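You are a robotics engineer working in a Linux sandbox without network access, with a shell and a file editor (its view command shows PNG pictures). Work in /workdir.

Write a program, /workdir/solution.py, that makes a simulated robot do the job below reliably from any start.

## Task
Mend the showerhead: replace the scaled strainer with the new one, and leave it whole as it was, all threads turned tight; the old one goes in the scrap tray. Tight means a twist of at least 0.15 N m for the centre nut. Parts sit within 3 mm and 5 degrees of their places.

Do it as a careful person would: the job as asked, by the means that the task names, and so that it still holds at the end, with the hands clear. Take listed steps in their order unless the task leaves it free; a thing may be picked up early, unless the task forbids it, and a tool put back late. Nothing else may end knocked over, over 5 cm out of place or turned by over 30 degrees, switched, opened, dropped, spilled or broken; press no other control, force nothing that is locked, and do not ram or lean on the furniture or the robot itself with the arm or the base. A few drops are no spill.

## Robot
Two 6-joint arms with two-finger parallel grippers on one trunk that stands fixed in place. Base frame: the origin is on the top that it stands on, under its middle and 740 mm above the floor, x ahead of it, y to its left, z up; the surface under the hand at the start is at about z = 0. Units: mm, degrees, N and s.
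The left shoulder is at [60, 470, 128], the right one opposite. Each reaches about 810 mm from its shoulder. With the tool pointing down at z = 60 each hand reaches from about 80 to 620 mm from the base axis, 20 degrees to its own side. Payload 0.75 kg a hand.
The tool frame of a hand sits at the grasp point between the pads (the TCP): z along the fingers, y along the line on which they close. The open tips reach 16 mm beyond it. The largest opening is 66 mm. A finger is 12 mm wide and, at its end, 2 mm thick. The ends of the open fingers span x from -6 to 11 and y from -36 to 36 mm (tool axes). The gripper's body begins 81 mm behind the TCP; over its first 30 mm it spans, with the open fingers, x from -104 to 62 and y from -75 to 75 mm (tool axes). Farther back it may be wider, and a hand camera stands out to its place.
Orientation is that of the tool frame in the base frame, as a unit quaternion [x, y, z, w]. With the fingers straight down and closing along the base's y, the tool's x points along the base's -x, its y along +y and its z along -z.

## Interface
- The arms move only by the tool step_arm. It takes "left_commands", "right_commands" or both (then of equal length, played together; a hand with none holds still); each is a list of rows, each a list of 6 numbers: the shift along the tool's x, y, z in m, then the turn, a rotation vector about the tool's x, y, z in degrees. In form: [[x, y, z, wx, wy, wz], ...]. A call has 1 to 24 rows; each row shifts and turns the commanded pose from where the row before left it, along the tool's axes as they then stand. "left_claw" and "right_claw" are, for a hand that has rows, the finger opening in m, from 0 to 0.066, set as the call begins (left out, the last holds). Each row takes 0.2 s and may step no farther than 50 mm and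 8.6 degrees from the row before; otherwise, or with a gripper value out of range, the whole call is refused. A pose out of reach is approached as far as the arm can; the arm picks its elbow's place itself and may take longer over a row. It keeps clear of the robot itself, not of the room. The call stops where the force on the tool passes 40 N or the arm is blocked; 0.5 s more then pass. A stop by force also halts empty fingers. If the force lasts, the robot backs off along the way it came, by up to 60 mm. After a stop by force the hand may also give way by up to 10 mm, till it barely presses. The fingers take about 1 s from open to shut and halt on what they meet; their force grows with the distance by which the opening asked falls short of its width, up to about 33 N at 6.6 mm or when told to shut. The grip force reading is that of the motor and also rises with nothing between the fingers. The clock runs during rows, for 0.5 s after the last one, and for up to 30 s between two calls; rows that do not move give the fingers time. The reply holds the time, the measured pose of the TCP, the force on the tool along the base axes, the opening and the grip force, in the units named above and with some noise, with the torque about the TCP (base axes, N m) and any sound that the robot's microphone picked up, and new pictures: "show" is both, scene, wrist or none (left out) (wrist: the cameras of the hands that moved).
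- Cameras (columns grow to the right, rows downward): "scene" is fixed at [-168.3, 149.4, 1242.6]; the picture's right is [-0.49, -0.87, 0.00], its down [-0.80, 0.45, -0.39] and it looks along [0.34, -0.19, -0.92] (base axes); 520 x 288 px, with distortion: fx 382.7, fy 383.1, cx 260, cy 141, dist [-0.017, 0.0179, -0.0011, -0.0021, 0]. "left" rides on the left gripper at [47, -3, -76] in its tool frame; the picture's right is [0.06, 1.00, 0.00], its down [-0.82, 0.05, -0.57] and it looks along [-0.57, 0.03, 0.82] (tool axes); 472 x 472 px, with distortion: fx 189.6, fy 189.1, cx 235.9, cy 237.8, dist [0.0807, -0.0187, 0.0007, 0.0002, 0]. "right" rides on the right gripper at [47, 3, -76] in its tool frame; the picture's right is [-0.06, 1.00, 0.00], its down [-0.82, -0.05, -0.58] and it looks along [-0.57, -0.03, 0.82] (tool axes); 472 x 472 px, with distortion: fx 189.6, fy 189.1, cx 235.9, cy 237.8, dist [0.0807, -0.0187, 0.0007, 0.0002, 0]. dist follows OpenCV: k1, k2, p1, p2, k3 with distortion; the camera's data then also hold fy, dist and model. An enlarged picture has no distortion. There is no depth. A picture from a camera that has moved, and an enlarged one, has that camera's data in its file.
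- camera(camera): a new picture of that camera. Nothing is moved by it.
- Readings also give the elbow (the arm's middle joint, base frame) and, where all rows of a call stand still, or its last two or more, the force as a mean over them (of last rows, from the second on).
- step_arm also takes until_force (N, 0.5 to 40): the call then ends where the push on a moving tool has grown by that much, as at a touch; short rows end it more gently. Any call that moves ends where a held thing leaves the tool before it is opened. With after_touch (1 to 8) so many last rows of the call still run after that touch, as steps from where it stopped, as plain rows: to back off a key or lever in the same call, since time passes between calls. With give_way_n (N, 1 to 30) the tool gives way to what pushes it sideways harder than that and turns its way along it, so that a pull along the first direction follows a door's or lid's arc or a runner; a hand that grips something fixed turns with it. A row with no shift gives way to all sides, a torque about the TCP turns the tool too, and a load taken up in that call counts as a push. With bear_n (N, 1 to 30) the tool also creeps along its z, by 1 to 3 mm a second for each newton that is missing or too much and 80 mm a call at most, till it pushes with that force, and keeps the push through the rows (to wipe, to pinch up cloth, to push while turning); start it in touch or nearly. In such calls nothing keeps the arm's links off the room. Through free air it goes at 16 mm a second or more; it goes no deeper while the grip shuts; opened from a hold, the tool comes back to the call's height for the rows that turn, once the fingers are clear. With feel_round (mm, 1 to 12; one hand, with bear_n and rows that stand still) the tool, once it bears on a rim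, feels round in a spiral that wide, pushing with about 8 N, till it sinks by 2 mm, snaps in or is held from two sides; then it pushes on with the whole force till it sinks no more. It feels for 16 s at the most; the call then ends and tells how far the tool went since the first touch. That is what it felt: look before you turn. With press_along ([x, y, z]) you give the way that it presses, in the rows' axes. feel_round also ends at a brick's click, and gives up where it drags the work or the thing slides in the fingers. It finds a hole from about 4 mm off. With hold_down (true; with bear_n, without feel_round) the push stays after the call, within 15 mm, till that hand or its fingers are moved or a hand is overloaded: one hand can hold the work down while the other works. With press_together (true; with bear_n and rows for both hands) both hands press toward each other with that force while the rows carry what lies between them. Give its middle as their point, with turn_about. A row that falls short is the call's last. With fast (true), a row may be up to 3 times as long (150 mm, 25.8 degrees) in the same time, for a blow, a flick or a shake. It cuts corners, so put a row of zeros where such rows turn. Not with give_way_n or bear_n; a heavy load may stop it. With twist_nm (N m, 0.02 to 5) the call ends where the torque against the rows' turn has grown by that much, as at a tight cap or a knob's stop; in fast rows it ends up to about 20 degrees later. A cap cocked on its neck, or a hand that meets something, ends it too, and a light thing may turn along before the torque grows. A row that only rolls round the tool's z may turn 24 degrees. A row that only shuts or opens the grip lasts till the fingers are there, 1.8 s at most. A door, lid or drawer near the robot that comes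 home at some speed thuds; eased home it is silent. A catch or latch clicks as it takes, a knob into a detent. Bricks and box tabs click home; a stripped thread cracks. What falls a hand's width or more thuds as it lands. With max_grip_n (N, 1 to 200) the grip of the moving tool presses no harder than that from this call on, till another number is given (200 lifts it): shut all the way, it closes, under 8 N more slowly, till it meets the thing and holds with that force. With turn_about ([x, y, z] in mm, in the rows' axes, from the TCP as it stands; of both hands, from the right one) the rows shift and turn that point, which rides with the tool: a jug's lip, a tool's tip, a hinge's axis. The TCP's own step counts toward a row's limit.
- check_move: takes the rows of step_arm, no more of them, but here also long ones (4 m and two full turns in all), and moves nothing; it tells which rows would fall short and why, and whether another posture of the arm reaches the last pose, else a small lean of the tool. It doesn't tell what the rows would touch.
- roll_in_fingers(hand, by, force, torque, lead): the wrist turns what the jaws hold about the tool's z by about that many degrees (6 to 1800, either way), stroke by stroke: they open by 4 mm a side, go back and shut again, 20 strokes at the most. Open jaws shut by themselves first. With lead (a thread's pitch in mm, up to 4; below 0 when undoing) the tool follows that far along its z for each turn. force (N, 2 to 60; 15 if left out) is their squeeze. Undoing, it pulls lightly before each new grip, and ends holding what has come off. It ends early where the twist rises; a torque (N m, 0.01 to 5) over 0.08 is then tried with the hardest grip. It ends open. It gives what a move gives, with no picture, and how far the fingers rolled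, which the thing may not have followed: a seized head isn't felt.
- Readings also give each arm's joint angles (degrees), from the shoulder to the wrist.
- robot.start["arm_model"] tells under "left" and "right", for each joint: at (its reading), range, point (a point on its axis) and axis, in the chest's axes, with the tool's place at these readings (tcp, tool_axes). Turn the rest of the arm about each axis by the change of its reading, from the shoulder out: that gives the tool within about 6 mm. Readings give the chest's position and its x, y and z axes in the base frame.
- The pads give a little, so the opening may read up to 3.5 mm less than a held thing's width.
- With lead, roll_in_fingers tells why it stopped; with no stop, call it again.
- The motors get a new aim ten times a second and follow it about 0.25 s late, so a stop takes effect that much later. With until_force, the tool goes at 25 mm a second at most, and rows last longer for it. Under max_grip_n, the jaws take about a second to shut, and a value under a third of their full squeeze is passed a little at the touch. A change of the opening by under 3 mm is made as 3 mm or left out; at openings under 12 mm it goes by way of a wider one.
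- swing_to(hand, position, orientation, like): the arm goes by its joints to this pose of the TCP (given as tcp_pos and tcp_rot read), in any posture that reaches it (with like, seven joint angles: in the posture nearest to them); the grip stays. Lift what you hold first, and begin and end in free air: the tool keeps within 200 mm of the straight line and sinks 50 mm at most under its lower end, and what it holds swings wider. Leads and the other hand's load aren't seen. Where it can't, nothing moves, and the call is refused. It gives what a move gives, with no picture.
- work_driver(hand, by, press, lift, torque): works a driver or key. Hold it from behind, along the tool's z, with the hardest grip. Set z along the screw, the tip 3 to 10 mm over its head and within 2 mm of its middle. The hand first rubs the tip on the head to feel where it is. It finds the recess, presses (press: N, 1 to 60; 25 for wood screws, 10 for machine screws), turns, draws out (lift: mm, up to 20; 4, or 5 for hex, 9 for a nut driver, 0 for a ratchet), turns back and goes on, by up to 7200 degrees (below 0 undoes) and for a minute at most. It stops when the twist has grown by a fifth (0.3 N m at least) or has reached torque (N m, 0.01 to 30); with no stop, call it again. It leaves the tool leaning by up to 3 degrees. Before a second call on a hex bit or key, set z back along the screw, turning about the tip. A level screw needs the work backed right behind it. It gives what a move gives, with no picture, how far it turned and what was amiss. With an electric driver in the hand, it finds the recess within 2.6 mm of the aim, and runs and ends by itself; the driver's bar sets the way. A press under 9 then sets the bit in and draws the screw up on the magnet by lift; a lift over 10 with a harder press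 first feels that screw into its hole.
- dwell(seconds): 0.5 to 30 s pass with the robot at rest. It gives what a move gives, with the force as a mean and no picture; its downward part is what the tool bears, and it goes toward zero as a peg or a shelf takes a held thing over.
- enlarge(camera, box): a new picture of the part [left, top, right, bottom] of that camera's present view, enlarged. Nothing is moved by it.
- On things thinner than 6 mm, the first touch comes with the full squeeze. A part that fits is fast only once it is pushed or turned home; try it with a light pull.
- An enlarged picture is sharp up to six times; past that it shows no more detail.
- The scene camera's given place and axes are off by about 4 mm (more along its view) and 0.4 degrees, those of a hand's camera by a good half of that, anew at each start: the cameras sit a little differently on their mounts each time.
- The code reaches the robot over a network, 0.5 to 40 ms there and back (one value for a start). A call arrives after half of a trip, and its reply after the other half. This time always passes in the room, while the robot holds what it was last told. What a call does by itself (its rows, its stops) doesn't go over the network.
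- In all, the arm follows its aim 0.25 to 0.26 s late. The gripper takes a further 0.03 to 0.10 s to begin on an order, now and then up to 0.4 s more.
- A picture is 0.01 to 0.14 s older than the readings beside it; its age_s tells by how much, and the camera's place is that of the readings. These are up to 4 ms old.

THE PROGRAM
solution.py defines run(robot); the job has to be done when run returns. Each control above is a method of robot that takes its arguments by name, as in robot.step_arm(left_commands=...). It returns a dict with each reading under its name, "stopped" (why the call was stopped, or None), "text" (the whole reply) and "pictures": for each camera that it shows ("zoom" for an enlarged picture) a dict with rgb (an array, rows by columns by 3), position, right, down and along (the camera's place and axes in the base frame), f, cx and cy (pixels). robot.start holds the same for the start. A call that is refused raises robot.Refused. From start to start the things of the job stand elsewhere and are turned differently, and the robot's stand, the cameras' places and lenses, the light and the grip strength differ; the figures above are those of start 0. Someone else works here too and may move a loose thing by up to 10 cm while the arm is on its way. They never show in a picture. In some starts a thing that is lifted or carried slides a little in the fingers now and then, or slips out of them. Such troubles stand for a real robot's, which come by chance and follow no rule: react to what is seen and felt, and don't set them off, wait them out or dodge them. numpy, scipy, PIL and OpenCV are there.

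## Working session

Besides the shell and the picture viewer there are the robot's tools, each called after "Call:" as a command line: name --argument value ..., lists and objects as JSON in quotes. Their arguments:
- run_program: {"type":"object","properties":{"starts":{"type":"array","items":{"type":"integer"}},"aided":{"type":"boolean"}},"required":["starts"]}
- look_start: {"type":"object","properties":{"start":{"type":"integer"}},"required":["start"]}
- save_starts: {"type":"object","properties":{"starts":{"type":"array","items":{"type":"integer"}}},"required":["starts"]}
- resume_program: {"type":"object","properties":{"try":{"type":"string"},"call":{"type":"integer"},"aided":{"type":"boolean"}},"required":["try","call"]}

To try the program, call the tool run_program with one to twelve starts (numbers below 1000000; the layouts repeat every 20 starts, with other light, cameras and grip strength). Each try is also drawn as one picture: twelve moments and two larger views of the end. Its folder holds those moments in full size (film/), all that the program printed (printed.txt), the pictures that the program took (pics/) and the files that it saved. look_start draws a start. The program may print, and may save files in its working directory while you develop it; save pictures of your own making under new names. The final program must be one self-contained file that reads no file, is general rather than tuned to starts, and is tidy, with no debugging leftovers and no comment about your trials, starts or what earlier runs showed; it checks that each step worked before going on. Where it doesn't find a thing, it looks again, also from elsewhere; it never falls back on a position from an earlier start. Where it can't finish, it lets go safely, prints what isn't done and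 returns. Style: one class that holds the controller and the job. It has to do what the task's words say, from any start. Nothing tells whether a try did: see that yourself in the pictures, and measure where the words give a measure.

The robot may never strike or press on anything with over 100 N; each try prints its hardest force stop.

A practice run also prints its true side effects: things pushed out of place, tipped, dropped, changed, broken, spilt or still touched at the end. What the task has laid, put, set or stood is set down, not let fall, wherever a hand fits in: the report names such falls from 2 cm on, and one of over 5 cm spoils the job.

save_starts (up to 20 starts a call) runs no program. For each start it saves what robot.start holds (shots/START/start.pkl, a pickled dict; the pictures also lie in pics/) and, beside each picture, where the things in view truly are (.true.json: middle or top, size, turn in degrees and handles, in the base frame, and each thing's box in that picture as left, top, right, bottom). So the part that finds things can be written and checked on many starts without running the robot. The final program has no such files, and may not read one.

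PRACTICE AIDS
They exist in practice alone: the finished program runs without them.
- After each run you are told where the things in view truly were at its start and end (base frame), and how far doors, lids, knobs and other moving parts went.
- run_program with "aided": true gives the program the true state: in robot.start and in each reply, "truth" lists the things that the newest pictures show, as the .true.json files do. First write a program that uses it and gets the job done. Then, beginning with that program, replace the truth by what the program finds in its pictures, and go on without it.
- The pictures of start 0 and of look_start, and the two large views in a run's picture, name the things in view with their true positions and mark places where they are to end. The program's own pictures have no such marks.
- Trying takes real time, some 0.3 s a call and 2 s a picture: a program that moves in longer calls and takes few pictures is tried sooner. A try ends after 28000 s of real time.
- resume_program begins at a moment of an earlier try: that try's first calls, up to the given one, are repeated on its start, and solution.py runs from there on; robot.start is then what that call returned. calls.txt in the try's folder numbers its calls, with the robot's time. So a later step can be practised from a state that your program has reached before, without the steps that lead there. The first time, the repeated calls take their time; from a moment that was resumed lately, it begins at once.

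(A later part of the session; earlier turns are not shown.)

```bash
cd /workdir && wc -l p_*.py && cat p_head.py p_motion.py
```

```text
   57 p_circ.py
  151 p_find.py
  219 p_hand.py
  122 p_head.py
  197 p_job.py
  293 p_motion.py
   79 p_vis0.py
  152 p_vision.py
 1270 total
"""Mend a showerhead: take it apart, swap the strainer, and put it together again.

Lengths are in mm and angles in degrees, but joint angles in radians. The place of a part is
the middle of its underside. A hold is the pose of a part in the frame of the tool that has it.
"""
from types import SimpleNamespace

import cv2
import numpy as np
from scipy import ndimage, signal
from scipy.optimize import least_squares
from scipy.spatial import cKDTree
from scipy.spatial.transform import Rotation

UP = np.array([0.0, 0.0, 1.0])


def turn(degrees):
    """The rotation matrix of a rotation vector."""
    return Rotation.from_rotvec(degrees, degrees=True).as_matrix()


def turn_of(matrix):
    """The rotation vector of a rotation matrix."""
    return Rotation.from_matrix(matrix).as_rotvec(degrees=True)


def norm(vectors):
    return np.linalg.norm(vectors, axis=-1)


def apart(one, other):
    """The distance between points as seen from above."""
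    return norm((one - other)[..., :2])


def wrap(angle, period=360.0):
    return (angle + period / 2) % period - period / 2


def level(point, z):
    return np.array([point[0], point[1], z], float)


def pointing_down(yaw, lean=0.0):
    """Tool axes with the fingers down and the camera facing along the heading yaw."""
    return turn(UP * yaw) @ turn([0, -lean, 0]) @ np.diag([-1.0, 1.0, -1.0])


def heading(axes):
    return np.degrees(np.arctan2(-axes[0, 1], axes[1, 1]))


def tilt(axes):
    return np.degrees(np.arcsin(min(norm(axes[:2, 2]), 1.0)))


def ring(radius, count):
    angles = 2 * np.pi * np.arange(count) / count
    return radius * np.c_[np.sin(angles), -np.cos(angles), np.zeros(count)]


def grid(centre, count, pitch):
    """A level square of points, count steps to each side of the centre."""
    steps = pitch * np.arange(-count, count + 1)
    return centre + np.stack(np.meshgrid(steps, steps, [0], indexing="ij"), -1)[:, :, 0]


# The robot: its moving joints, their dead bands, their sag for each mm of lever, and, in tool axes,
# the middle of the pads and sections through a gripper.
JOINTS = [0, 1, 3, 4, 5, 6]
PLAY = np.radians([0.15, 0.47, 0.25, 0.2, 0.22, 0.18])
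SAG = np.radians([0, 1.29, 0.42, 0, 0, 0]) / 500
PAD = 11.0
GRIPPER = np.array([
    [x, y, z] for low, high, half, z in [(-4, 10, 31, 10), (-16, 18, 44, -28), (-27, 27, 53, -55),
                                         (-27, 27, 77, -78), (36, 62, 13, -74), (-120, -65, 30, -93)]
    for x in np.linspace(low, high, 5) for y in np.linspace(-half, half, 9)])

# Heights in the base frame.
BOARD, TRAY_FLOOR, TRAY_RIM = 11.0, 15.0, 36.0
BOWL_RIM, THREAD_START, STUD_TOP, TRAVEL = 94.0, 110.0, 115.0, 153.0

# The centre nut: lead per turn, wrist stroke, and the twist that it gets in N m.
LEAD, STROKE, TIGHT = 1.0, 270.0, 0.28

# The parts. seat: height of the underside in the showerhead. circles: round edges, as radius and
# height. holes: drilled pattern, which repeats after the angle period. tint: a colour that the top
# must have, as radius, weights on the logarithms of red, green and blue, and least value.
# pads: height of the grip. width: finger gap when held. bias: place along the tool's x.
STRAINER = dict(seat=63.0, radius=20.0, holes=None, pads=8.5, width=38.9, opening=55, force=18, bias=3.0)
DISC = dict(pads=10.5, width=21.7, opening=42, force=25, bias=3.0)
PARTS = dict(
    nut=dict(name="centre nut", seat=104.0, radius=14.0, circles=[(12.8, 14)], holes=None,
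             tint=(7, [1, 0, -1], -0.15), pads=7.5, width=25.0, opening=42, force=25, bias=0.8),
    plate=dict(DISC, name="spray plate", seat=90.0, radius=48.0, circles=[(47.8, 3), (12, 14), (3.5, 14)],
               holes=np.vstack([ring(19, 12), ring(27, 18), ring(35, 24), ring(43, 30)]) + 3 * UP,
               hole=0.9, period=60, tint=(31, [1, 0, -1], -0.2)),
    spreader=dict(DISC, name="water spreader", seat=77.0, radius=40.0, circles=[(39.9, 3), (12, 13), (3.5, 13)],
                  holes=np.vstack([ring(20.95, 12), ring(32.9, 12)]) + 3 * UP,
                  hole=1.9, period=30, tint=(27, [-1, 0, 1], 0.15)),
    old=dict(STRAINER, name="scaled strainer", circles=[(19.6, 13.5), (3.5, 14)], tint=(12, [1, 0, -1], 0.17)),
    new=dict(STRAINER, name="new strainer", circles=[(17, 14), (19.6, 13.5), (7, 14), (3.5, 14)],
             tint=(5.3, [-0.5, 1, -0.5], 0.12)))


class ShowerheadMender:
    """The controller of both arms, their eyes, and the job."""

    def __init__(self, robot):
        self.robot = robot
        self.state = robot.start
        self.left, self.right = self.make_arm("left", 1), self.make_arm("right", -1)
        self.main, self.helper = self.right, self.left
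        self.parts = [SimpleNamespace(**sizes, place=None, axes=np.eye(3), yaw=None, spot=None, fitted=key != "new")
                      for key, sizes in PARTS.items()]
        self.nut, self.plate, self.spreader, self.old, self.new = self.parts
        self.head = self.tray = None
        self.far_edge = 0.0
        self.nut_height = self.nut.seat
        self.idle_torques = []

    # ------------------------------------------------------------------ kinematics

    def make_arm(self, name, side):
        model = self.state["arm_model"][name]
        chest = np.array(self.state["chest position"])
        axes = np.array(model["axis"])[JOINTS]
        arm = SimpleNamespace(
            name=name, side=side, home=np.radians(model["at"])[JOINTS],
            points=np.array(model["point"])[JOINTS] + chest, axes=axes / norm(axes)[:, None],
            limits=np.radians(model["range"])[JOINTS], tcp=np.array(model["tcp"]) + chest,
            tool=turn(turn_of(np.array(model["tool_axes"]).T)),
            offsets=np.zeros(6), mount=np.zeros(6), part=None, hold=None)
        arm.aim = self.joints(arm)
        arm.lens = self.in_tool(arm, self.make_view(self.state["pictures"][name]))
        return arm

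    @staticmethod
    def forward(arm, joints):
        """Tool position, tool axes and Jacobian at these joint angles."""
        axes, shift, lines, points = np.eye(3), np.zeros(3), [], []
        turns = turn(arm.axes * np.degrees(joints - arm.home)[:, None])
        for axis, point, joint_turn in zip(arm.axes, arm.points, turns):
            lines.append(axes @ axis)
            points.append(axes @ point + shift)
            shift = shift + axes @ (point - joint_turn @ point)
            axes = axes @ joint_turn
        tcp, lines = axes @ arm.tcp + shift, np.array(lines)
        return tcp, axes @ arm.tool, np.vstack([np.cross(lines, tcp - np.array(points)).T, lines.T])

    def inverse(self, arm, position, axes, seed):
        """The joint readings that truly put the tool at this pose; None if out of reach."""
        joints = np.array(seed, float)
        for _ in range(40):
            tcp, tool, jacobian = self.forward(arm, joints + arm.offsets)
            error = np.r_[position - tcp, np.radians(turn_of(axes @ tool.T))]
            if np.abs(error).max() < 1e-3:
                joints[5] = wrap(joints[5], 2 * np.pi)
                room = np.minimum(joints - arm.limits[:, 0], arm.limits[:, 1] - joints)
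                return joints if np.all(room > np.radians([3, 3, 10, 3, 3, 3])) else None
            step = np.linalg.lstsq(jacobian, error, rcond=None)[0]
            joints += step * min(1.0, 0.3 / np.abs(step).max())
        return None

    def reaches(self, arm, position, axes):
        seed = arm.home.copy()
        seed[5] = arm.side * np.radians(wrap(heading(axes) - self.bearing(arm, position)))
        return self.inverse(arm, position, axes, seed) is not None

    def joints(self, arm):
        """The joint readings, refined by the tool's pose reading."""
        joints = np.radians(self.state[arm.name + "_joint angles"])[JOINTS]
        tcp, tool, jacobian = self.forward(arm, joints)
        axes = Rotation.from_quat(self.state[arm.name + "_tcp_rot"]).as_matrix()
        error = np.r_[self.state[arm.name + "_tcp_pos"] - tcp, np.radians(turn_of(axes @ tool.T))]
        weights = np.repeat([1 / 150, 0.7], 3)
        system = np.vstack([jacobian * weights[:, None], np.eye(6)])
        return joints + np.linalg.lstsq(system, np.r_[error * weights, np.zeros(6)], rcond=None)[0]

    def pose(self, arm):
        """Where the tool truly is, as far as the calibration tells."""
        return self.forward(arm, self.joints(arm) + arm.offsets)[:2]

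    def gap(self, arm):
        return self.state[arm.name + "_finger_gap"]

    @staticmethod
    def bearing(arm, point):
        """The heading from the shoulder to a point: the middle of the wrist's range there."""
        way = point - arm.points[0]
        return np.degrees(np.arctan2(way[1], way[0]))

    # ------------------------------------------------------------------ motion

    def call(self, control, **arguments):
        try:
            reply = getattr(self.robot, control)(**arguments)
        except self.robot.Refused as refusal:
            raise RuntimeError(f"the robot refused: {refusal}") from refusal
        if "left_tcp_pos" in reply:
            self.state = reply
        return reply

    def command_for(self, arm, joints):
        """The pose to ask for, so that the arm sags to these joint angles under its weight."""
        return self.forward(arm, joints + SAG * self.forward(arm, joints)[2][2])

    def play(self, arm, joints):
        """How far the joints trail their commands by friction, which grows with their load."""
        return PLAY - 0.5 * SAG * self.forward(arm, joints)[2][2]

    def drive(self, arm, path, claw=None, **options):
        """Lead the command through these joint angles. False if the call was stopped."""
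        if claw is not None:
            options[arm.name + "_claw"] = claw / 1000
        for first in range(0, len(path), 24):
            rows = options[arm.name + "_commands"] = []
            tcp, tool, _ = self.command_for(arm, arm.aim)
            for joints in path[first:first + 24]:
                position, axes, jacobian = self.command_for(arm, joints)
                # The robot takes rows to 0.1 mm and 0.01 degrees; the rest is carried over.
                shift, spin = np.round(tool.T @ (position - tcp), 1), np.round(turn_of(tool.T @ axes), 2)
                tcp, tool = tcp + tool @ shift, tool @ turn(spin)
                rows.append(np.r_[shift / 1000, spin].tolist())
            reply = self.call("step_arm", **options)
            rest = np.r_[tcp - position, np.radians(turn_of(tool @ axes.T))]
            arm.aim = joints + np.linalg.lstsq(jacobian, rest, rcond=None)[0]
            if reply["stopped"] or "out of reach" in reply["text"]:
                arm.aim = self.joints(arm)
                return False
        return True

    def follow(self, arm, commands, **options):
        """Drive the arm and let it come to rest; a stop is a mishap."""
        if not self.drive(arm, commands + commands[-1:], **options):
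            raise RuntimeError(self.state["stopped"] or f"the {arm.name} hand fell short")

    def glide(self, arm, path, **options):
        """Take the joints through these angles, leading each moving joint by its dead band."""
        lead, play, commands = np.zeros(6), self.play(arm, path[-1]), []
        for before, after in zip(path, path[1:]):
            former, lead = lead, np.clip(lead + np.degrees(after - before) / 0.04, -1, 1)
            if not commands or np.sum(lead * former < 0) > 2:
                commands.append(before + 0.7 * lead * play)
            commands.append(after + lead * play)
        self.follow(arm, commands, **options)

    def plan(self, arm, position, axes, step):
        """Joint angles along the straight way to a pose; None if it is out of reach."""
        tcp, tool = self.pose(arm)
        middle = self.bearing(arm, tcp)
        start = middle + wrap(heading(tool) - middle)
        middle = self.bearing(arm, position)
        spin = middle + wrap(heading(axes) - middle) - start
        lean = turn_of(turn(-UP * spin) @ axes @ tool.T)
        count = int(max(norm(position - tcp) / step, abs(spin) / 6.5 + norm(lean) / 4.5, 1)) + 1
        path = [self.joints(arm)]
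        for share in np.arange(1, count + 1) / count:
            path.append(self.inverse(arm, tcp + share * (position - tcp),
                                     turn(UP * spin * share) @ turn(lean * share) @ tool, path[-1]))
            if path[-1] is None:
                return None
        return path

    def move(self, arm, position, axes=None, step=22.0, **options):
        """Go straight to a pose."""
        path = self.plan(arm, position, self.pose(arm)[1] if axes is None else axes, step)
        if path is None:
            raise RuntimeError(f"the {arm.name} hand cannot reach {np.round(position)}")
        self.glide(arm, path, **options)

    def slope(self, arm, joints):
        """The joint changes that lower the pads by 1 mm with every joint on the move, so that none sticks."""
        _, tool, jacobian = self.forward(arm, joints + arm.offsets)
        levers = jacobian[:3] + np.cross(jacobian[3:].T, tool[:, 2] * PAD).T
        change = np.array([140 / norm(levers[:, 0]), 0.55, 1.1, 0, 0, 0.6])
        change[3:5] = np.linalg.solve(levers[:2, 3:5], -levers[:2] @ change)
        return change / -(levers[2] @ change)

    def sink(self, arm, depth):
        """Lower the pads by a few mm in one step, or raise them."""
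        joints = self.joints(arm)
        change = depth * self.slope(arm, joints)
        self.follow(arm, [joints + change + np.sign(change) * self.play(arm, joints)])

    def settle(self, arm, place, axes, offset, across, height=1.2):
        """In free air, bring a point of the tool down on a place, over and over till it is as near as asked."""
        target = self.inverse(arm, place - axes @ offset, axes, self.joints(arm))
        if target is None:
            raise RuntimeError(f"the {arm.name} hand cannot reach {np.round(place)}")
        slope = self.slope(arm, target)
        for done in range(14):
            self.glide(arm, [self.joints(arm)] + [target - above * slope for above in (18, 18, 8, 0)])
            tcp, tool = self.pose(arm)
            error = place - tcp - tool @ offset
            self.debug("settle", done, error, turn_of(axes @ tool.T))
            if done > 1 and norm(error) > 4:
                break
            arm.aim -= 0.3 * (target - self.joints(arm))
            slack = max(1.0, done / 8)
            if norm(error[:2]) < across * slack and abs(error[2]) < height * slack:
                return
        raise RuntimeError(f"the {arm.name} hand does not get to {np.round(place)}")

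    def overhead(self, arm, position, axes):
        """The point for travelling over a position, drawn in a little where the arm is too short."""
        point = level(position, max(position[2], TRAVEL))
        inward = level(arm.points[0] - point, 0) / apart(arm.points[0], point)
        for drawn in range(0, 21, 4):
            if self.reaches(arm, point + drawn * inward, axes):
                return point + drawn * inward
        return point

    def rise(self, arm):
        """Go straight up, clear of everything on the board."""
        tcp, tool = self.pose(arm)
        if tcp[2] < TRAVEL - 5:
            self.move(arm, self.overhead(arm, tcp, tool), step=12.0)

    def withdraw(self, arm):
        """Take a hand out of the way, to its own side."""
        rest = level(arm.points[0] + [190, -40 * arm.side, 0], 260)
        if apart(self.pose(arm)[0], rest) > 30:
            self.rise(arm)
            self.move(arm, rest, pointing_down(self.bearing(arm, rest)), step=30.0)

    def travel(self, arm, position, axes, **options):
        """Go up, across and down to a pose, with the other hand out of the way."""
        self.withdraw(self.left if arm is self.right else self.right)
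        tcp, tool = self.pose(arm)
        if apart(position, tcp) > 6 or norm(turn_of(axes @ tool.T)) > 5:
            self.rise(arm)
            if position[2] < TRAVEL - 5:
                self.move(arm, self.overhead(arm, position, axes), axes, **options)
        self.move(arm, position, axes, step=22.0 if position[2] > TRAVEL - 5 else 12.0, **options)

    def relax(self, arm):
        """Make the arm neither push nor pull."""
        self.drive(arm, [self.joints(arm)])

    def jaws(self, arm, opening, **options):
        self.drive(arm, [arm.aim] * 2, claw=opening, **options)

    def twist(self, arm, degrees, rise=0.0, pace=20.0, **options):
        """Roll the wrist, anticlockwise from above, while the command rises by so much."""
        count = int(np.ceil(abs(degrees) / pace))
        change = np.zeros(6)
        change[1] = rise / self.forward(arm, arm.aim)[2][2, 1]
        start = arm.aim + change
        change = np.radians([0, 0, 0, 0, 0, arm.side * degrees])
        return self.drive(arm, [start + change * i / count for i in range(count + 1)], **options)

    # ------------------------------------------------------------------ cameras

    @staticmethod
    def make_view(picture):
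        axes = np.array([picture["right"], picture["down"], picture["along"]]).T
        return SimpleNamespace(
            rgb=picture["rgb"], position=np.array(picture["position"], float), axes=turn(turn_of(axes)),
            focal=np.array([picture["f"], picture.get("fy", picture["f"])]),
            centre=np.array([picture["cx"], picture["cy"]]),
            dist=np.array(picture.get("dist", np.zeros(5)), float))

    @staticmethod
    def placed(view, position, axes):
        return SimpleNamespace(**{**vars(view), "position": position, "axes": axes})

    def in_tool(self, arm, view):
        """A hand camera's view, from the frame of the readings into the tool's."""
        tcp, tool, _ = self.forward(arm, self.joints(arm))
        return self.placed(view, tool.T @ (view.position - tcp), tool.T @ view.axes)

    def in_room(self, arm, view):
        """A hand camera's view, from the tool's frame into the calibrated base frame."""
        tcp, tool = self.pose(arm)
        return self.placed(view, tcp + tool @ (view.position + arm.mount[:3]),
                           tool @ turn(arm.mount[3:]) @ view.axes)

    @staticmethod
    def project(view, points):
        local = (points - view.position) @ view.axes
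        depth = np.maximum(local[..., 2], 1.0)
        x, y = local[..., 0] / depth, local[..., 1] / depth
        k1, k2, p1, p2, _ = view.dist
        square = np.minimum(x * x + y * y, 3.5)
        gain = 1 + k1 * square + k2 * square ** 2
        return view.centre + view.focal * np.stack([
            x * gain + 2 * p1 * x * y + p2 * (square + 2 * x * x),
            y * gain + 2 * p2 * x * y + p1 * (square + 2 * y * y)], -1)

    @staticmethod
    def on_plane(view, pixels, z):
        """Where the rays through these pixels meet the level z."""
        plain = (np.reshape(pixels, (-1, 1, 2)) - view.centre) / view.focal
        plain = cv2.undistortPoints(plain, np.eye(3), view.dist).reshape(-1, 2)
        rays = np.c_[plain, np.ones(len(plain))] @ view.axes.T
        return view.position + rays * ((z - view.position[2]) / np.minimum(rays[:, 2], -1e-6))[:, None]

    def picture(self, arm):
        reply = self.call("camera", camera=arm.name)
        return self.in_room(arm, self.in_tool(arm, self.make_view(reply["pictures"][arm.name])))

    def look(self, arm, point, radius):
        """An enlarged picture, by this hand's camera, of a ball round the point."""
        lens = self.in_room(arm, arm.lens)
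        size = lens.rgb.shape[0]
        rim = ring(radius, 16)
        pixels = self.project(lens, point + np.vstack([rim + UP * radius / 3, rim - UP * radius / 3]))
        low, high = np.clip([pixels.min(0), pixels.max(0)], 0, size)
        width = int(np.clip((high - low).max(), size / 6, size - 2))
        corner = np.clip((low + high - width) / 2, 0, size - width).astype(int)
        reply = self.call("enlarge", camera=arm.name, box=np.r_[corner, corner + width].tolist())
        return self.in_room(arm, self.in_tool(arm, self.make_view(reply["pictures"]["zoom"])))
```

```bash
cd /workdir && cat p_vision.py p_find.py
```

```text
    def sample(self, view, points, pitch):
        """The colours at a grid of points, and which of the points are in the picture."""
        pixels = self.project(view, points).astype(np.float32)
        spread = pitch * view.focal[0] / np.median(norm(points - view.position))
        rgb = cv2.GaussianBlur(view.rgb.astype(np.float32), (0, 0), max(0.7, 0.6 * spread))
        colours = cv2.remap(rgb, pixels[..., 0], pixels[..., 1], cv2.INTER_CUBIC, borderMode=cv2.BORDER_REPLICATE)
        inside = np.all((pixels > 1) & (pixels < np.array(rgb.shape[1::-1]) - 2), -1)
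        return colours, inside & ((points - view.position) @ view.axes[:, 2] > 10)

    # ------------------------------------------------------------------ shapes in a picture

    def circle_votes(self, view, circles, centre, reach, pitch):
        """For each place round the centre, how well edges follow these level circles about it."""
        votes, count = 0, int(reach / pitch)
        for radius, height in circles:
            rim = int(radius / pitch) + 3
            colours, inside = self.sample(view, grid(centre + UP * height, count + rim, pitch), pitch)
            dx, dy = np.gradient(cv2.GaussianBlur(colours, (0, 0), 0.7), axis=(0, 1))
            edges = ((dx + 1j * dy) ** 2).sum(2) / ((dx * dx + dy * dy).sum(2) + 25) * inside
            offsets = grid(np.zeros(3), rim, 1.0) @ [1, 1j, 0]
            band = np.exp(-((np.abs(offsets) - radius / pitch) / 1.2) ** 2)
            kernel = band / band.sum() * np.exp(-2j * np.angle(offsets))
            votes = votes + signal.fftconvolve(edges, kernel, "valid").real / len(circles)
        return grid(centre, count, pitch), votes

    def fit_circles(self, view, circles, guess, reach, depth=0.05):
        """The place of an upright thing with these round edges; depth is the doubt in its height."""
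        pixel = norm(guess - view.position) / view.focal[0]
        places, votes = self.circle_votes(view, circles, guess, reach, max(pixel, reach / 60, 0.03 * min(circles)[0]))
        centre = places.reshape(-1, 3)[votes.argmax()]
        spokes = ring(1, 90)
        for width in (1.3, 0.8):
            steps = np.linspace(-1, 1, 33) * max(width * min(1, min(circles)[0] / 3), 2.5 * pixel)
            found = []
            for radius, height in circles:
                points = centre + UP * height + spokes[:, None] * (radius + steps)[:, None]
                colours, inside = self.sample(view, points, pixel)
                slope = norm(ndimage.gaussian_filter1d(colours, 2, axis=1, order=1, mode="nearest"))
                peak = slope.argmax(1)
                sharp = inside.all(1) & (abs(peak - 16) < 12) & (slope.max(1) * pixel / (steps[1] - steps[0]) > 3)
                found += [(*points[i, peak[i]], radius, height) for i in np.nonzero(sharp)[0]]
            if len(found) < 20:
                return None
            found = np.array(found)
            rays = found[:, :3] - view.position

            def misses(place):
                points = view.position + rays * ((place[2] + found[:, 4] - view.position[2]) / rays[:, 2])[:, None]
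                return norm((points - place)[:, :2]) - found[:, 3]

            def cost(place):
                miss = misses(place) / max(0.15, 0.5 * pixel)
                return np.r_[np.sign(miss) * np.sqrt(np.log1p(miss ** 2)), (place[2] - guess[2]) / depth]

            centre = least_squares(cost, centre).x
        share = np.sum(abs(misses(centre)) < max(0.35, pixel)) / (len(spokes) * len(circles))
        return SimpleNamespace(place=centre, axes=np.eye(3), share=share)

    @staticmethod
    def dark_spots(rgb, size):
        """The middles of the round dark spots of about this size, in pixels."""
        grey = np.log(rgb @ np.float32([0, 0.35, 0.65]) + 10)
        blob = cv2.GaussianBlur(grey, (0, 0), 2 * size) - cv2.GaussianBlur(grey, (0, 0), size)
        peaks = (blob == ndimage.maximum_filter(blob, int(3 * size) | 1)) & (blob > 0.05)
        y, x = np.array(np.nonzero(peaks[2:-2, 2:-2])) + 2
        xx = blob[y, x + 1] + blob[y, x - 1] - 2 * blob[y, x]
        yy = blob[y + 1, x] + blob[y - 1, x] - 2 * blob[y, x]
        xy = (blob[y + 1, x + 1] + blob[y - 1, x - 1] - blob[y + 1, x - 1] - blob[y - 1, x + 1]) / 4
        dx, dy = (blob[y, x + 1] - blob[y, x - 1]) / 2, (blob[y + 1, x] - blob[y - 1, x]) / 2
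        det = np.maximum(xx * yy - xy * xy, 1e-12)
        spots = np.c_[x - (yy * dx - xy * dy) / det, y - (xx * dy - xy * dx) / det]
        return spots[det > 0.17 * (xx + yy) ** 2]

    def fit_holes(self, view, part, guess, reach):
        """The pose of a drilled disc that lies about level, within reach of the guess."""
        scale = view.focal[0] / norm(guess - view.position)
        spots = self.dark_spots(view.rgb, max(0.9, part.hole * scale))
        if len(spots) < 10:
            return None
        flat = (self.on_plane(view, spots, guess[2] + part.holes[0, 2]) - guess)[:, :2]
        edges, options = np.arange(-reach, reach + 0.1, 0.5), []
        for zoom in (0.94, 0.97, 1.0, 1.03, 1.06):
            for yaw in range(-part.period // 2, part.period // 2, 2):
                model = zoom * (part.holes @ turn(UP * yaw).T)[:, :2]
                shifts = (flat[:, None] - model).reshape(-1, 2)
                shifts = shifts[np.abs(shifts).max(1) < reach]
                votes = cv2.GaussianBlur(np.histogram2d(*shifts.T, bins=[edges, edges])[0], (0, 0), 1.6,
                                         borderType=cv2.BORDER_CONSTANT)
                shift = edges[list(np.unravel_index(votes.argmax(), votes.shape))] + 0.25
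                options.append((votes.max(), model + shift, np.r_[shift, 0, 0, 0, yaw]))
        _, model, pose = max(options, key=lambda option: option[0])

        def drawn(pose):
            return self.project(view, guess + pose[:3] + part.holes @ turn(pose[3:]).T)

        misses, partners = cKDTree(flat).query(model)
        matched = misses < 2
        for limit in (1.5, 0.8, 0.5):
            if matched.sum() < 8:
                return None
            pose = least_squares(lambda p: (drawn(p) - spots[partners])[matched].ravel(), pose,
                                 loss="cauchy", f_scale=0.5, max_nfev=40).x
            misses, partners = cKDTree(spots).query(drawn(pose))
            matched = misses < limit * scale
        if matched.sum() < max(9, 0.3 * len(part.holes)) or np.median(misses[matched]) > 0.22 * scale:
            return None
        return SimpleNamespace(place=guess + pose[:3], axes=turn(pose[3:]), share=matched.mean())

    def recognise(self, view, part, guess, reach, depth=0.05):
        """The pose of this part if the view shows it near the guess, else None."""
        if part.holes is not None:
            seen = self.fit_holes(view, part, guess, reach)
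            if seen is None or abs(seen.place[2] - guess[2]) > 4 + 3 * depth:
                return None
            periods = round(wrap(heading(part.axes) - heading(seen.axes)) / part.period)
            seen.axes = seen.axes @ turn(UP * periods * part.period)
        else:
            seen = self.fit_circles(view, part.circles, guess, reach, depth)
            if seen is None or seen.share < 0.4:
                return None
        radius, weights, least = part.tint
        colours, _ = self.sample(view, seen.place + UP * part.circles[0][1] + ring(radius, 24)[None], 0.5)
        return seen if np.percentile(np.log(np.maximum(colours, 0) + 10) @ weights, 65) > least else None

    def bare_board(self, view, places, pitch):
        """Which of these places show the plain blue of the work board."""
        colours, inside = self.sample(view, places, pitch)
        logs = np.log(np.maximum(colours, 0) + 10)
        blue, green, light = logs @ [-1, 0, 1], logs @ [-0.5, 1, -0.5], logs.mean(2)
        bluish = inside & (blue > 0.11) & (abs(green - 0.04) < 0.09) & (light > 3.6) & (light < 5.2)
        if bluish.sum() < 100:
            return bluish
        return bluish & (abs(blue - np.median(blue[bluish])) < 0.1) & (abs(light - np.median(light[bluish])) < 0.5)

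    def tray_in(self, view):
        """The red tray, as far as the view shows it, or None."""
        places = grid(level(view.position, TRAY_RIM), 200, 2.0)
        colours, inside = self.sample(view, places, 2.0)
        logs = np.log(np.maximum(colours, 0) + 10)
        red = inside & (logs @ [1, -1, 0] > 0.4) & (logs @ [1, -3, 2] > 0)
        patches, count = ndimage.label(ndimage.binary_closing(red, iterations=2))
        if not count:
            return None
        points = places[patches == np.bincount(patches[patches > 0]).argmax()]
        box = cv2.minAreaRect(np.float32(points[:, :2]))
        short, long = sorted(box[1])
        if short < 30 or long > 150:
            return None
        corners = cv2.boxPoints(box)
        return SimpleNamespace(place=level(box[0], TRAY_FLOOR), whole=short > 82 and long > 102,
                               walls=np.linspace(corners, np.roll(corners, 1, 0), 14).reshape(-1, 2))

    # ------------------------------------------------------------------ finding things

    def viewpoints(self, first):
        """Pictures from one high viewpoint after another, by this hand and then by the other."""
        for arm in (first, self.left if first is self.right else self.right):
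            if arm is not first and first.part:
                return
            for x, y, yaw, lean in ((250, 130, 0, 0), (340, 200, 0, 12), (200, 280, -60, 0), (300, 40, -70, 10)):
                self.travel(arm, np.array([x, y * arm.side, 290.0]), pointing_down(yaw * arm.side, lean),
                            claw=None if arm.part else 66)
                yield arm, self.picture(arm)

    def pick_out(self, arm, view, part, centre, reach, depth):
        """Enlarge the likeliest places for a part in a wide view, till one of them shows it."""
        pitch = np.clip(reach / 200, 1.0, 2.0)
        places, votes = self.circle_votes(view, part.circles[:1], centre, reach, max(pitch, part.radius / 16))
        peaks = (votes == ndimage.maximum_filter(votes, 15)) & (votes > 0.15)
        for other in self.parts:
            if other is not part and other.place is not None and not other.fitted:
                peaks &= apart(places, other.place) > other.radius / 2
        for place in places[peaks][np.argsort(-votes[peaks])][:5]:
            seen = self.recognise(self.look(arm, place, part.radius + 20), part, place, 14, depth)
            if seen and tilt(seen.axes) < 25:
                return seen
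        return None

    def sight(self, arm, part, guess, depth=0.05):
        """Look for a part where it should be, and then all round that place."""
        seen = self.recognise(self.look(arm, guess + 8 * UP, part.radius + 14), part, guess, 12, depth)
        return seen or self.pick_out(arm, self.look(arm, guess, 170), part, guess, 130, depth)

    def search(self, first, part, z, depth):
        """Look all over the work place for a part."""
        for arm, view in self.viewpoints(first):
            seen = self.pick_out(arm, view, part, np.array([300, view.position[1], z]), 330, depth)
            if seen:
                return seen
        raise RuntimeError(f"the {part.name} is not to be seen")

    def calibrate(self, arm):
        """Find the errors of the joint readings and the camera mount from views of the spray plate."""
        views, guess = [], level(self.head, self.plate.seat)
        spread = np.array([0.4, 0.3, 0.3, 2, 2, 2, 3, 3, 4, 0.3, 0.3, 0.3, 40, 40, 0.3, 100])
        unknown = np.zeros(16)

        def misfit(x):
            errors = []
            for joints, place, axes in views:
                tcp, tool, _ = self.forward(arm, joints + np.radians(x[:6]))
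                lens = tool @ turn(x[9:12]) @ arm.lens.axes
                face, noise = lens @ axes, norm(place) / 600
                errors.append((tcp + tool @ (arm.lens.position + x[6:9]) + lens @ place - guess - x[12:15]) / noise)
                errors.append(np.r_[np.degrees(face[:2, 2]), wrap(heading(face) - x[15], 60)] * 3 / noise)
            return np.r_[np.ravel(errors), x / spread]

        for distance, lean, swing, roll in ((190, 30, -40, 0), (190, 30, 40, 0), (150, 35, 0, 80), (150, 35, 0, -80),
                                            (110, 45, 0, 0), (110, 10, 0, 0), (60, 0, 0, 120), (60, 0, 0, 0),
                                            (60, 0, 0, -120)):
            plate = guess + unknown[12:15]
            axes = pointing_down(self.bearing(arm, plate) + swing, lean) @ turn(-UP * roll)
            position = plate - axes[:, 2] * distance
            if (arm is self.helper and lean == 0) or not self.reaches(arm, position, axes):
                continue
            self.travel(arm, position, axes, claw=66)
            seen = self.sight(arm, self.plate, plate, depth=8)
            if seen is None:
                continue
            if len(views) > 2 and apart(seen.place, plate) > 10:
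                raise RuntimeError("the showerhead has moved")
            lens = self.in_room(arm, arm.lens)
            views.append((self.joints(arm), lens.axes.T @ (seen.place - lens.position), lens.axes.T @ seen.axes))
            unknown[15] = wrap(heading(seen.axes), 60)
            unknown = least_squares(misfit, unknown).x
            arm.offsets, arm.mount = np.radians(unknown[:6]), unknown[6:12]
        self.debug("cal", arm.name, len(views), unknown, misfit(unknown)[:-16].reshape(-1, 6))
        if len(views) < 3 or np.abs(misfit(unknown)).max() > 8:
            raise RuntimeError(f"the views of the {arm.name} camera don't agree")
        self.head = level(guess + unknown[12:15], 0)

    def see_head(self, arm):
        """Refine the place of the stud from where the hand is. False if it isn't there."""
        view = self.look(arm, level(self.head, 100), 56)
        if self.plate.fitted:
            seen = self.recognise(view, self.plate, level(self.head, self.plate.seat), 8)
            if seen:
                self.plate.axes = seen.axes
        else:
            seen = self.fit_circles(view, [(49, 0), (52, 0)], level(self.head, BOWL_RIM), 8)
            seen = seen if seen and seen.share > 0.25 else None
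        if seen and not self.nut.fitted:
            stud = self.fit_circles(view, [(2, 0)], level(seen.place, STUD_TOP), 2)
            self.debug("head", seen, stud)
            seen = stud if stud and stud.share > 0.5 and apart(stud.place, seen.place) < 1.5 else seen
        if seen:
            self.head = level(seen.place, 0)
        return seen is not None

    def visit_head(self, axes, opening):
        """Bring the empty main hand over the showerhead, wherever that stands now."""
        arm = self.main
        self.travel(arm, self.overhead(arm, self.head, axes), axes, claw=opening)
        if self.see_head(arm):
            return
        for _, view in self.viewpoints(arm):
            places, votes = self.circle_votes(view, [(50, 0)], level(self.head, BOWL_RIM), 200, 2.0)
            self.head = level(places.reshape(-1, 3)[votes.argmax()], 0)
            if self.reaches(arm, self.overhead(arm, self.head, axes), axes):
                self.travel(arm, self.overhead(arm, self.head, axes), axes, claw=opening)
                if self.see_head(arm):
                    return
        raise RuntimeError("the showerhead is not within reach")

    def find_tray(self):
        for arm, view in self.viewpoints(self.right):
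            tray = self.tray_in(view)
            if tray is None:
                continue
            axes = pointing_down(self.bearing(arm, tray.place), 12)
            position = tray.place - 190 * axes[:, 2] - 30 * axes[:, 0]
            if self.reaches(arm, position, axes):
                self.travel(arm, position, axes)
                tray = self.tray_in(self.picture(arm))
            if tray and tray.whole:
                self.tray = tray
                return
        raise RuntimeError("the scrap tray is not to be seen")

    def free_spot(self, part, arms):
        """Find and reserve a bare spot on the board where each of these hands can set and take the part."""
        places = grid(level(self.head, BOARD), 80, 4.0)
        bare = np.zeros(places.shape[:2], bool)
        wish = self.head + [-110, 200 * self.main.side * (len(arms) == 1), 0] if part.spot is None else part.spot
        taken = [(thing[:3], thing[2]) for thing in self.obstacles(part)]
        taken += [(other.spot, other.radius) for other in self.parts if other is not part and other.spot is not None]
        for _, view in self.viewpoints(arms[0]):
            bare |= self.bare_board(view, places, 4.0)
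            room = 4.0 * ndimage.distance_transform_edt(ndimage.median_filter(bare, 3))
            if np.any(room > 20):
                self.far_edge = max(self.far_edge, (places[..., 0] + room)[room > 20].max())
            for centre, radius in taken:
                room = np.minimum(room, apart(places, centre) - radius - 6)
            spare = (room - max(part.radius, 24) - 4)[::2, ::2]
            spots, spare = places[::2, ::2][spare > 0], spare[spare > 0]
            for spot in spots[np.argsort(apart(spots, wish) + 3 * np.minimum(spare, 30))]:
                if all(220 < apart(spot, arm.points[0]) < 545 and
                       self.stance(arm, part, spot, self.grasp(part), 10) is not None for arm in arms):
                    part.spot = spot
                    self.debug("spot", part.name, spot - self.head)
                    return spot
        raise RuntimeError(f"there is no room for the {part.name} on the board")
```

```bash
cd /workdir && cat p_hand.py
```

```text
    # ------------------------------------------------------------------ handling parts

    def obstacles(self, part):
        """All that is in the way of a hand with this part, as x, y, radius and top of upright cylinders."""
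        things = [(*self.head[:2], 62, 28), (*self.head[:2], 53, BOWL_RIM + 1), (*self.head[:2], 14, 122),
                  (-20, 0, 50, 1000)]
        things += [(*other.place[:2], other.radius, other.place[2] + 17) for other in self.parts
                   if other is not part and other.place is not None and not other.fitted]
        if self.tray:
            things += [(x, y, 3, TRAY_RIM) for x, y in self.tray.walls]
        return np.array(things)

    def clearance(self, points, part):
        """How near these points come to an obstacle, or to the leaflet that leans behind the board."""
        things = self.obstacles(part)
        gaps = np.maximum(norm(points[:, None, :2] - things[:, :2]) - things[:, 2], points[:, 2:] - things[:, 3])
        return min(gaps.min(), (self.far_edge + 15 + 0.45 * points[:, 2] - points[:, 0]).min())

    @staticmethod
    def grasp(part, lean=0.0):
        """The hold that a hand with this lean gets on a part."""
        axes = pointing_down(0, lean).T
        return SimpleNamespace(axes=axes, offset=[part.bias, 0, PAD] - axes @ UP * (part.pads + lean / 20))

    def stance(self, arm, part, place, hold, margin=3):
        """The roomiest tool axes with which this hold has the part upright at a place, or None."""
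        options = []
        for swing in range(-150, 151, 15):
            axes = turn(UP * (self.bearing(arm, place) + swing - heading(hold.axes.T))) @ hold.axes.T
            room = self.clearance(place + (GRIPPER - hold.offset) @ axes.T, part)
            if room > margin:
                options.append((abs(swing) / 20 - min(room, 20), axes))
        for _, axes in sorted(options, key=lambda option: option[0]):
            position = place - axes @ hold.offset
            if self.reaches(arm, position + 45 * UP, axes) and self.reaches(arm, self.overhead(arm, position, axes), axes):
                return axes
        return None

    def choose_grasp(self, part, places, arms, leans=(0, 12, 24, 36)):
        """The hand and hold with the least lean that serve at all these places, or None."""
        for margin in (10, 3):
            for lean in leans:
                for arm in arms:
                    hold = self.grasp(part, lean)
                    if all(self.stance(arm, part, place, hold, margin) is not None for place in places):
                        return arm, hold
        return None

    def held_at(self, arm):
        tcp, tool = self.pose(arm)
        return tcp + tool @ arm.hold.offset

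    def holding(self, arm):
        return arm.part is not None and -9 < self.gap(arm) - arm.part.width < 4

    def grip(self, arm, part, force=None):
        """Shut the fingers on a part that is between them."""
        self.jaws(arm, 0, max_grip_n=force or part.force)
        if abs(self.gap(arm) - part.width) > 3:
            raise RuntimeError(f"the fingers missed the {part.name}")
        self.relax(arm)
        tcp, tool = self.pose(arm)
        arm.part = part
        arm.hold = SimpleNamespace(axes=tool.T @ part.axes, offset=tool.T @ (part.place - tcp) * [1, 0, 1])

    def release(self, arm):
        """Open the fingers and note where the part was left."""
        part = arm.part
        self.relax(arm)
        part.place, part.axes = self.held_at(arm), turn(UP * heading(self.pose(arm)[1] @ arm.hold.axes))
        arm.part = None
        self.jaws(arm, part.opening)

    def check_hold(self, arm):
        """See how the part sits in the fingers now."""
        part, (tcp, tool) = arm.part, self.pose(arm)
        if not self.holding(arm):
            raise RuntimeError(f"the {part.name} has slipped out of the fingers")
        guess, part.axes = self.held_at(arm), tool @ arm.hold.axes
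        view = self.look(arm, guess + 8 * UP, part.radius + 8)
        seen = self.recognise(view, part, guess, 8, 0.05 if part is self.nut else 3)
        self.debug("hold", part.name, arm.hold.offset, seen and (tool.T @ (seen.place - tcp), turn_of(seen.axes), seen.share))
        if seen is None:
            raise RuntimeError(f"the {part.name} sits askew in the fingers")
        arm.hold.offset = tool.T @ (seen.place - tcp)
        if part.holes is not None:
            arm.hold.axes = tool.T @ seen.axes
        if part is self.nut:
            arm.hold.offset[1] = 0

    def note_place(self, part, seen):
        """Note where a loose part lies: on the table, on the board or in the tray."""
        in_tray = self.tray is not None and apart(seen.place, self.tray.place) < 50
        ground = TRAY_FLOOR if in_tray else BOARD if seen.place[2] > 0.35 * BOARD else 0.0
        part.place, part.axes = level(seen.place, ground), turn(UP * heading(seen.axes))

    def locate(self, part):
        """Look for a loose part if its place isn't known."""
        if part.place is None:
            self.note_place(part, self.search(self.left if part is self.new else self.main, part, BOARD, 5))

    def confirm(self, arm, part):
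        """Look at a loose part from where the hand is; it must be about where it was."""
        before, part.place = part.place, None
        seen = self.sight(arm, part, before, depth=1 if part is self.nut else 4)
        self.debug("confirm", part.name, before, seen)
        if seen:
            self.note_place(part, seen)
        if seen is None or apart(part.place, before) > 15:
            raise RuntimeError(f"the {part.name} is not where it was")

    def take(self, arm, part, hold):
        """Pick up a loose part."""
        axes = self.stance(arm, part, part.place, hold)
        for above in (45, 20):
            self.travel(arm, part.place + above * UP - axes @ hold.offset, axes, claw=part.opening)
            self.confirm(arm, part)
        self.reach_for(arm, part, axes, hold)
        self.move(arm, self.pose(arm)[0] + 12 * UP, step=4.0)
        self.check_hold(arm)

    def lower(self, arm, place, axes):
        """Lower the held part gently till it rests, which has to be at the place."""
        height = self.held_at(arm)[2] - place[2]
        while height > 8:
            self.move(arm, place + max(4.0, height - 14) * UP - axes @ arm.hold.offset, axes, step=3.0)
            before, height = height, self.held_at(arm)[2] - place[2]
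            if height > before - 1:
                break
        for _ in range(2):
            if height > -0.5:
                self.sink(arm, min(height + 1.5, 8.0))
                height = self.held_at(arm)[2] - place[2]
        self.debug("lowered", arm.part.name, self.held_at(arm) - place)
        if height > 3:
            raise RuntimeError(f"the {arm.part.name} does not go all the way down")

    def set_down(self, arm, place):
        """Set the held part down on the board or in the tray."""
        part = arm.part
        for above in (32, 16):
            axes = self.stance(arm, part, place, arm.hold, margin=0)
            if axes is None:
                raise RuntimeError(f"there is no way to set the {part.name} down")
            self.travel(arm, place + above * UP - axes @ arm.hold.offset, axes)
            self.check_hold(arm)
        self.lower(arm, place, axes)
        self.release(arm)
        part.spot = None
        self.move(arm, self.pose(arm)[0] + 35 * UP, axes, step=5.0)
        self.confirm(arm, part)

    def lift_off(self, part):
        """Take the uppermost part off the stud."""
        arm, hold = self.main, self.grasp(part)
        axes = pointing_down(self.bearing(arm, self.head))
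        self.visit_head(axes, part.opening)
        part.place = level(self.head, part.seat)
        if part.holes is not None:
            seen = self.recognise(self.look(arm, part.place, part.radius + 8), part, part.place, 5)
            if seen:
                part.axes = turn(UP * heading(seen.axes))
                part.yaw = heading(seen.axes) if part.yaw is None else part.yaw
        self.reach_for(arm, part, axes, hold)
        self.draw_up(axes)

    def draw_up(self, axes):
        """Draw the held part up the stud and clear of it."""
        arm = self.main
        self.move(arm, level(self.head, STUD_TOP + 8) - axes @ arm.hold.offset, axes, step=2.5)
        self.check_hold(arm)
        arm.part.fitted = False

    def slip_on(self, yaw, seat):
        """Slip the held part over the stud and down to this height, with the tool at about this yaw."""
        arm = self.main
        for offset in [np.zeros(3)] * 3 + list(ring(0.8, 4)) + list(ring(1.6, 6)):
            for _ in range(2):
                axes = turn(UP * (yaw - heading(arm.hold.axes.T))) @ arm.hold.axes.T
                if apart(self.held_at(arm), self.head) > 5:
                    self.travel(arm, level(self.head, STUD_TOP + 12) - axes @ arm.hold.offset, axes)
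                    self.check_hold(arm)
            mouth = level(self.head, STUD_TOP) + offset
            self.settle(arm, mouth + 3 * UP, axes, arm.hold.offset, across=0.55, height=2.0)
            for _ in range(2):
                if self.held_at(arm)[2] > STUD_TOP - 2.8:
                    self.sink(arm, self.held_at(arm)[2] - STUD_TOP + 4.5)
                    self.debug("slip", arm.part.name, self.held_at(arm) - mouth)
            self.check_hold(arm)
            if self.held_at(arm)[2] < STUD_TOP - 2.5 and apart(self.held_at(arm), self.head) < 2.5:
                arm.part.fitted = True
                self.lower(arm, level(mouth, seat), axes)
                return
        raise RuntimeError(f"the {arm.part.name} does not go on the stud")

    def let_go(self):
        """Leave whatever a hand holds in a safe place."""
        for arm in (self.left, self.right):
            part = arm.part
            if part is None:
                if self.gap(arm) < 41 or self.pose(arm)[0][2] < TRAVEL - 10:
                    self.jaws(arm, 55)
            elif not self.holding(arm):
                arm.part = part.place = None
                self.jaws(arm, part.opening)
            elif part.fitted:
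                if part is not self.nut:
                    self.move(arm, self.pose(arm)[0] + UP * (part.seat - self.held_at(arm)[2]), step=3.0)
                self.release(arm)
            else:
                self.set_down(arm, self.free_spot(part, [arm]))
            self.rise(arm)

    def reach_for(self, arm, part, axes, hold):
        """Bring the open fingers down round a part, and grip it."""
        self.settle(arm, part.place + 16 * UP, axes, hold.offset, across=2.0, height=3.0)
        self.settle(arm, part.place, axes, hold.offset, across=0.9)
        self.grip(arm, part)
```

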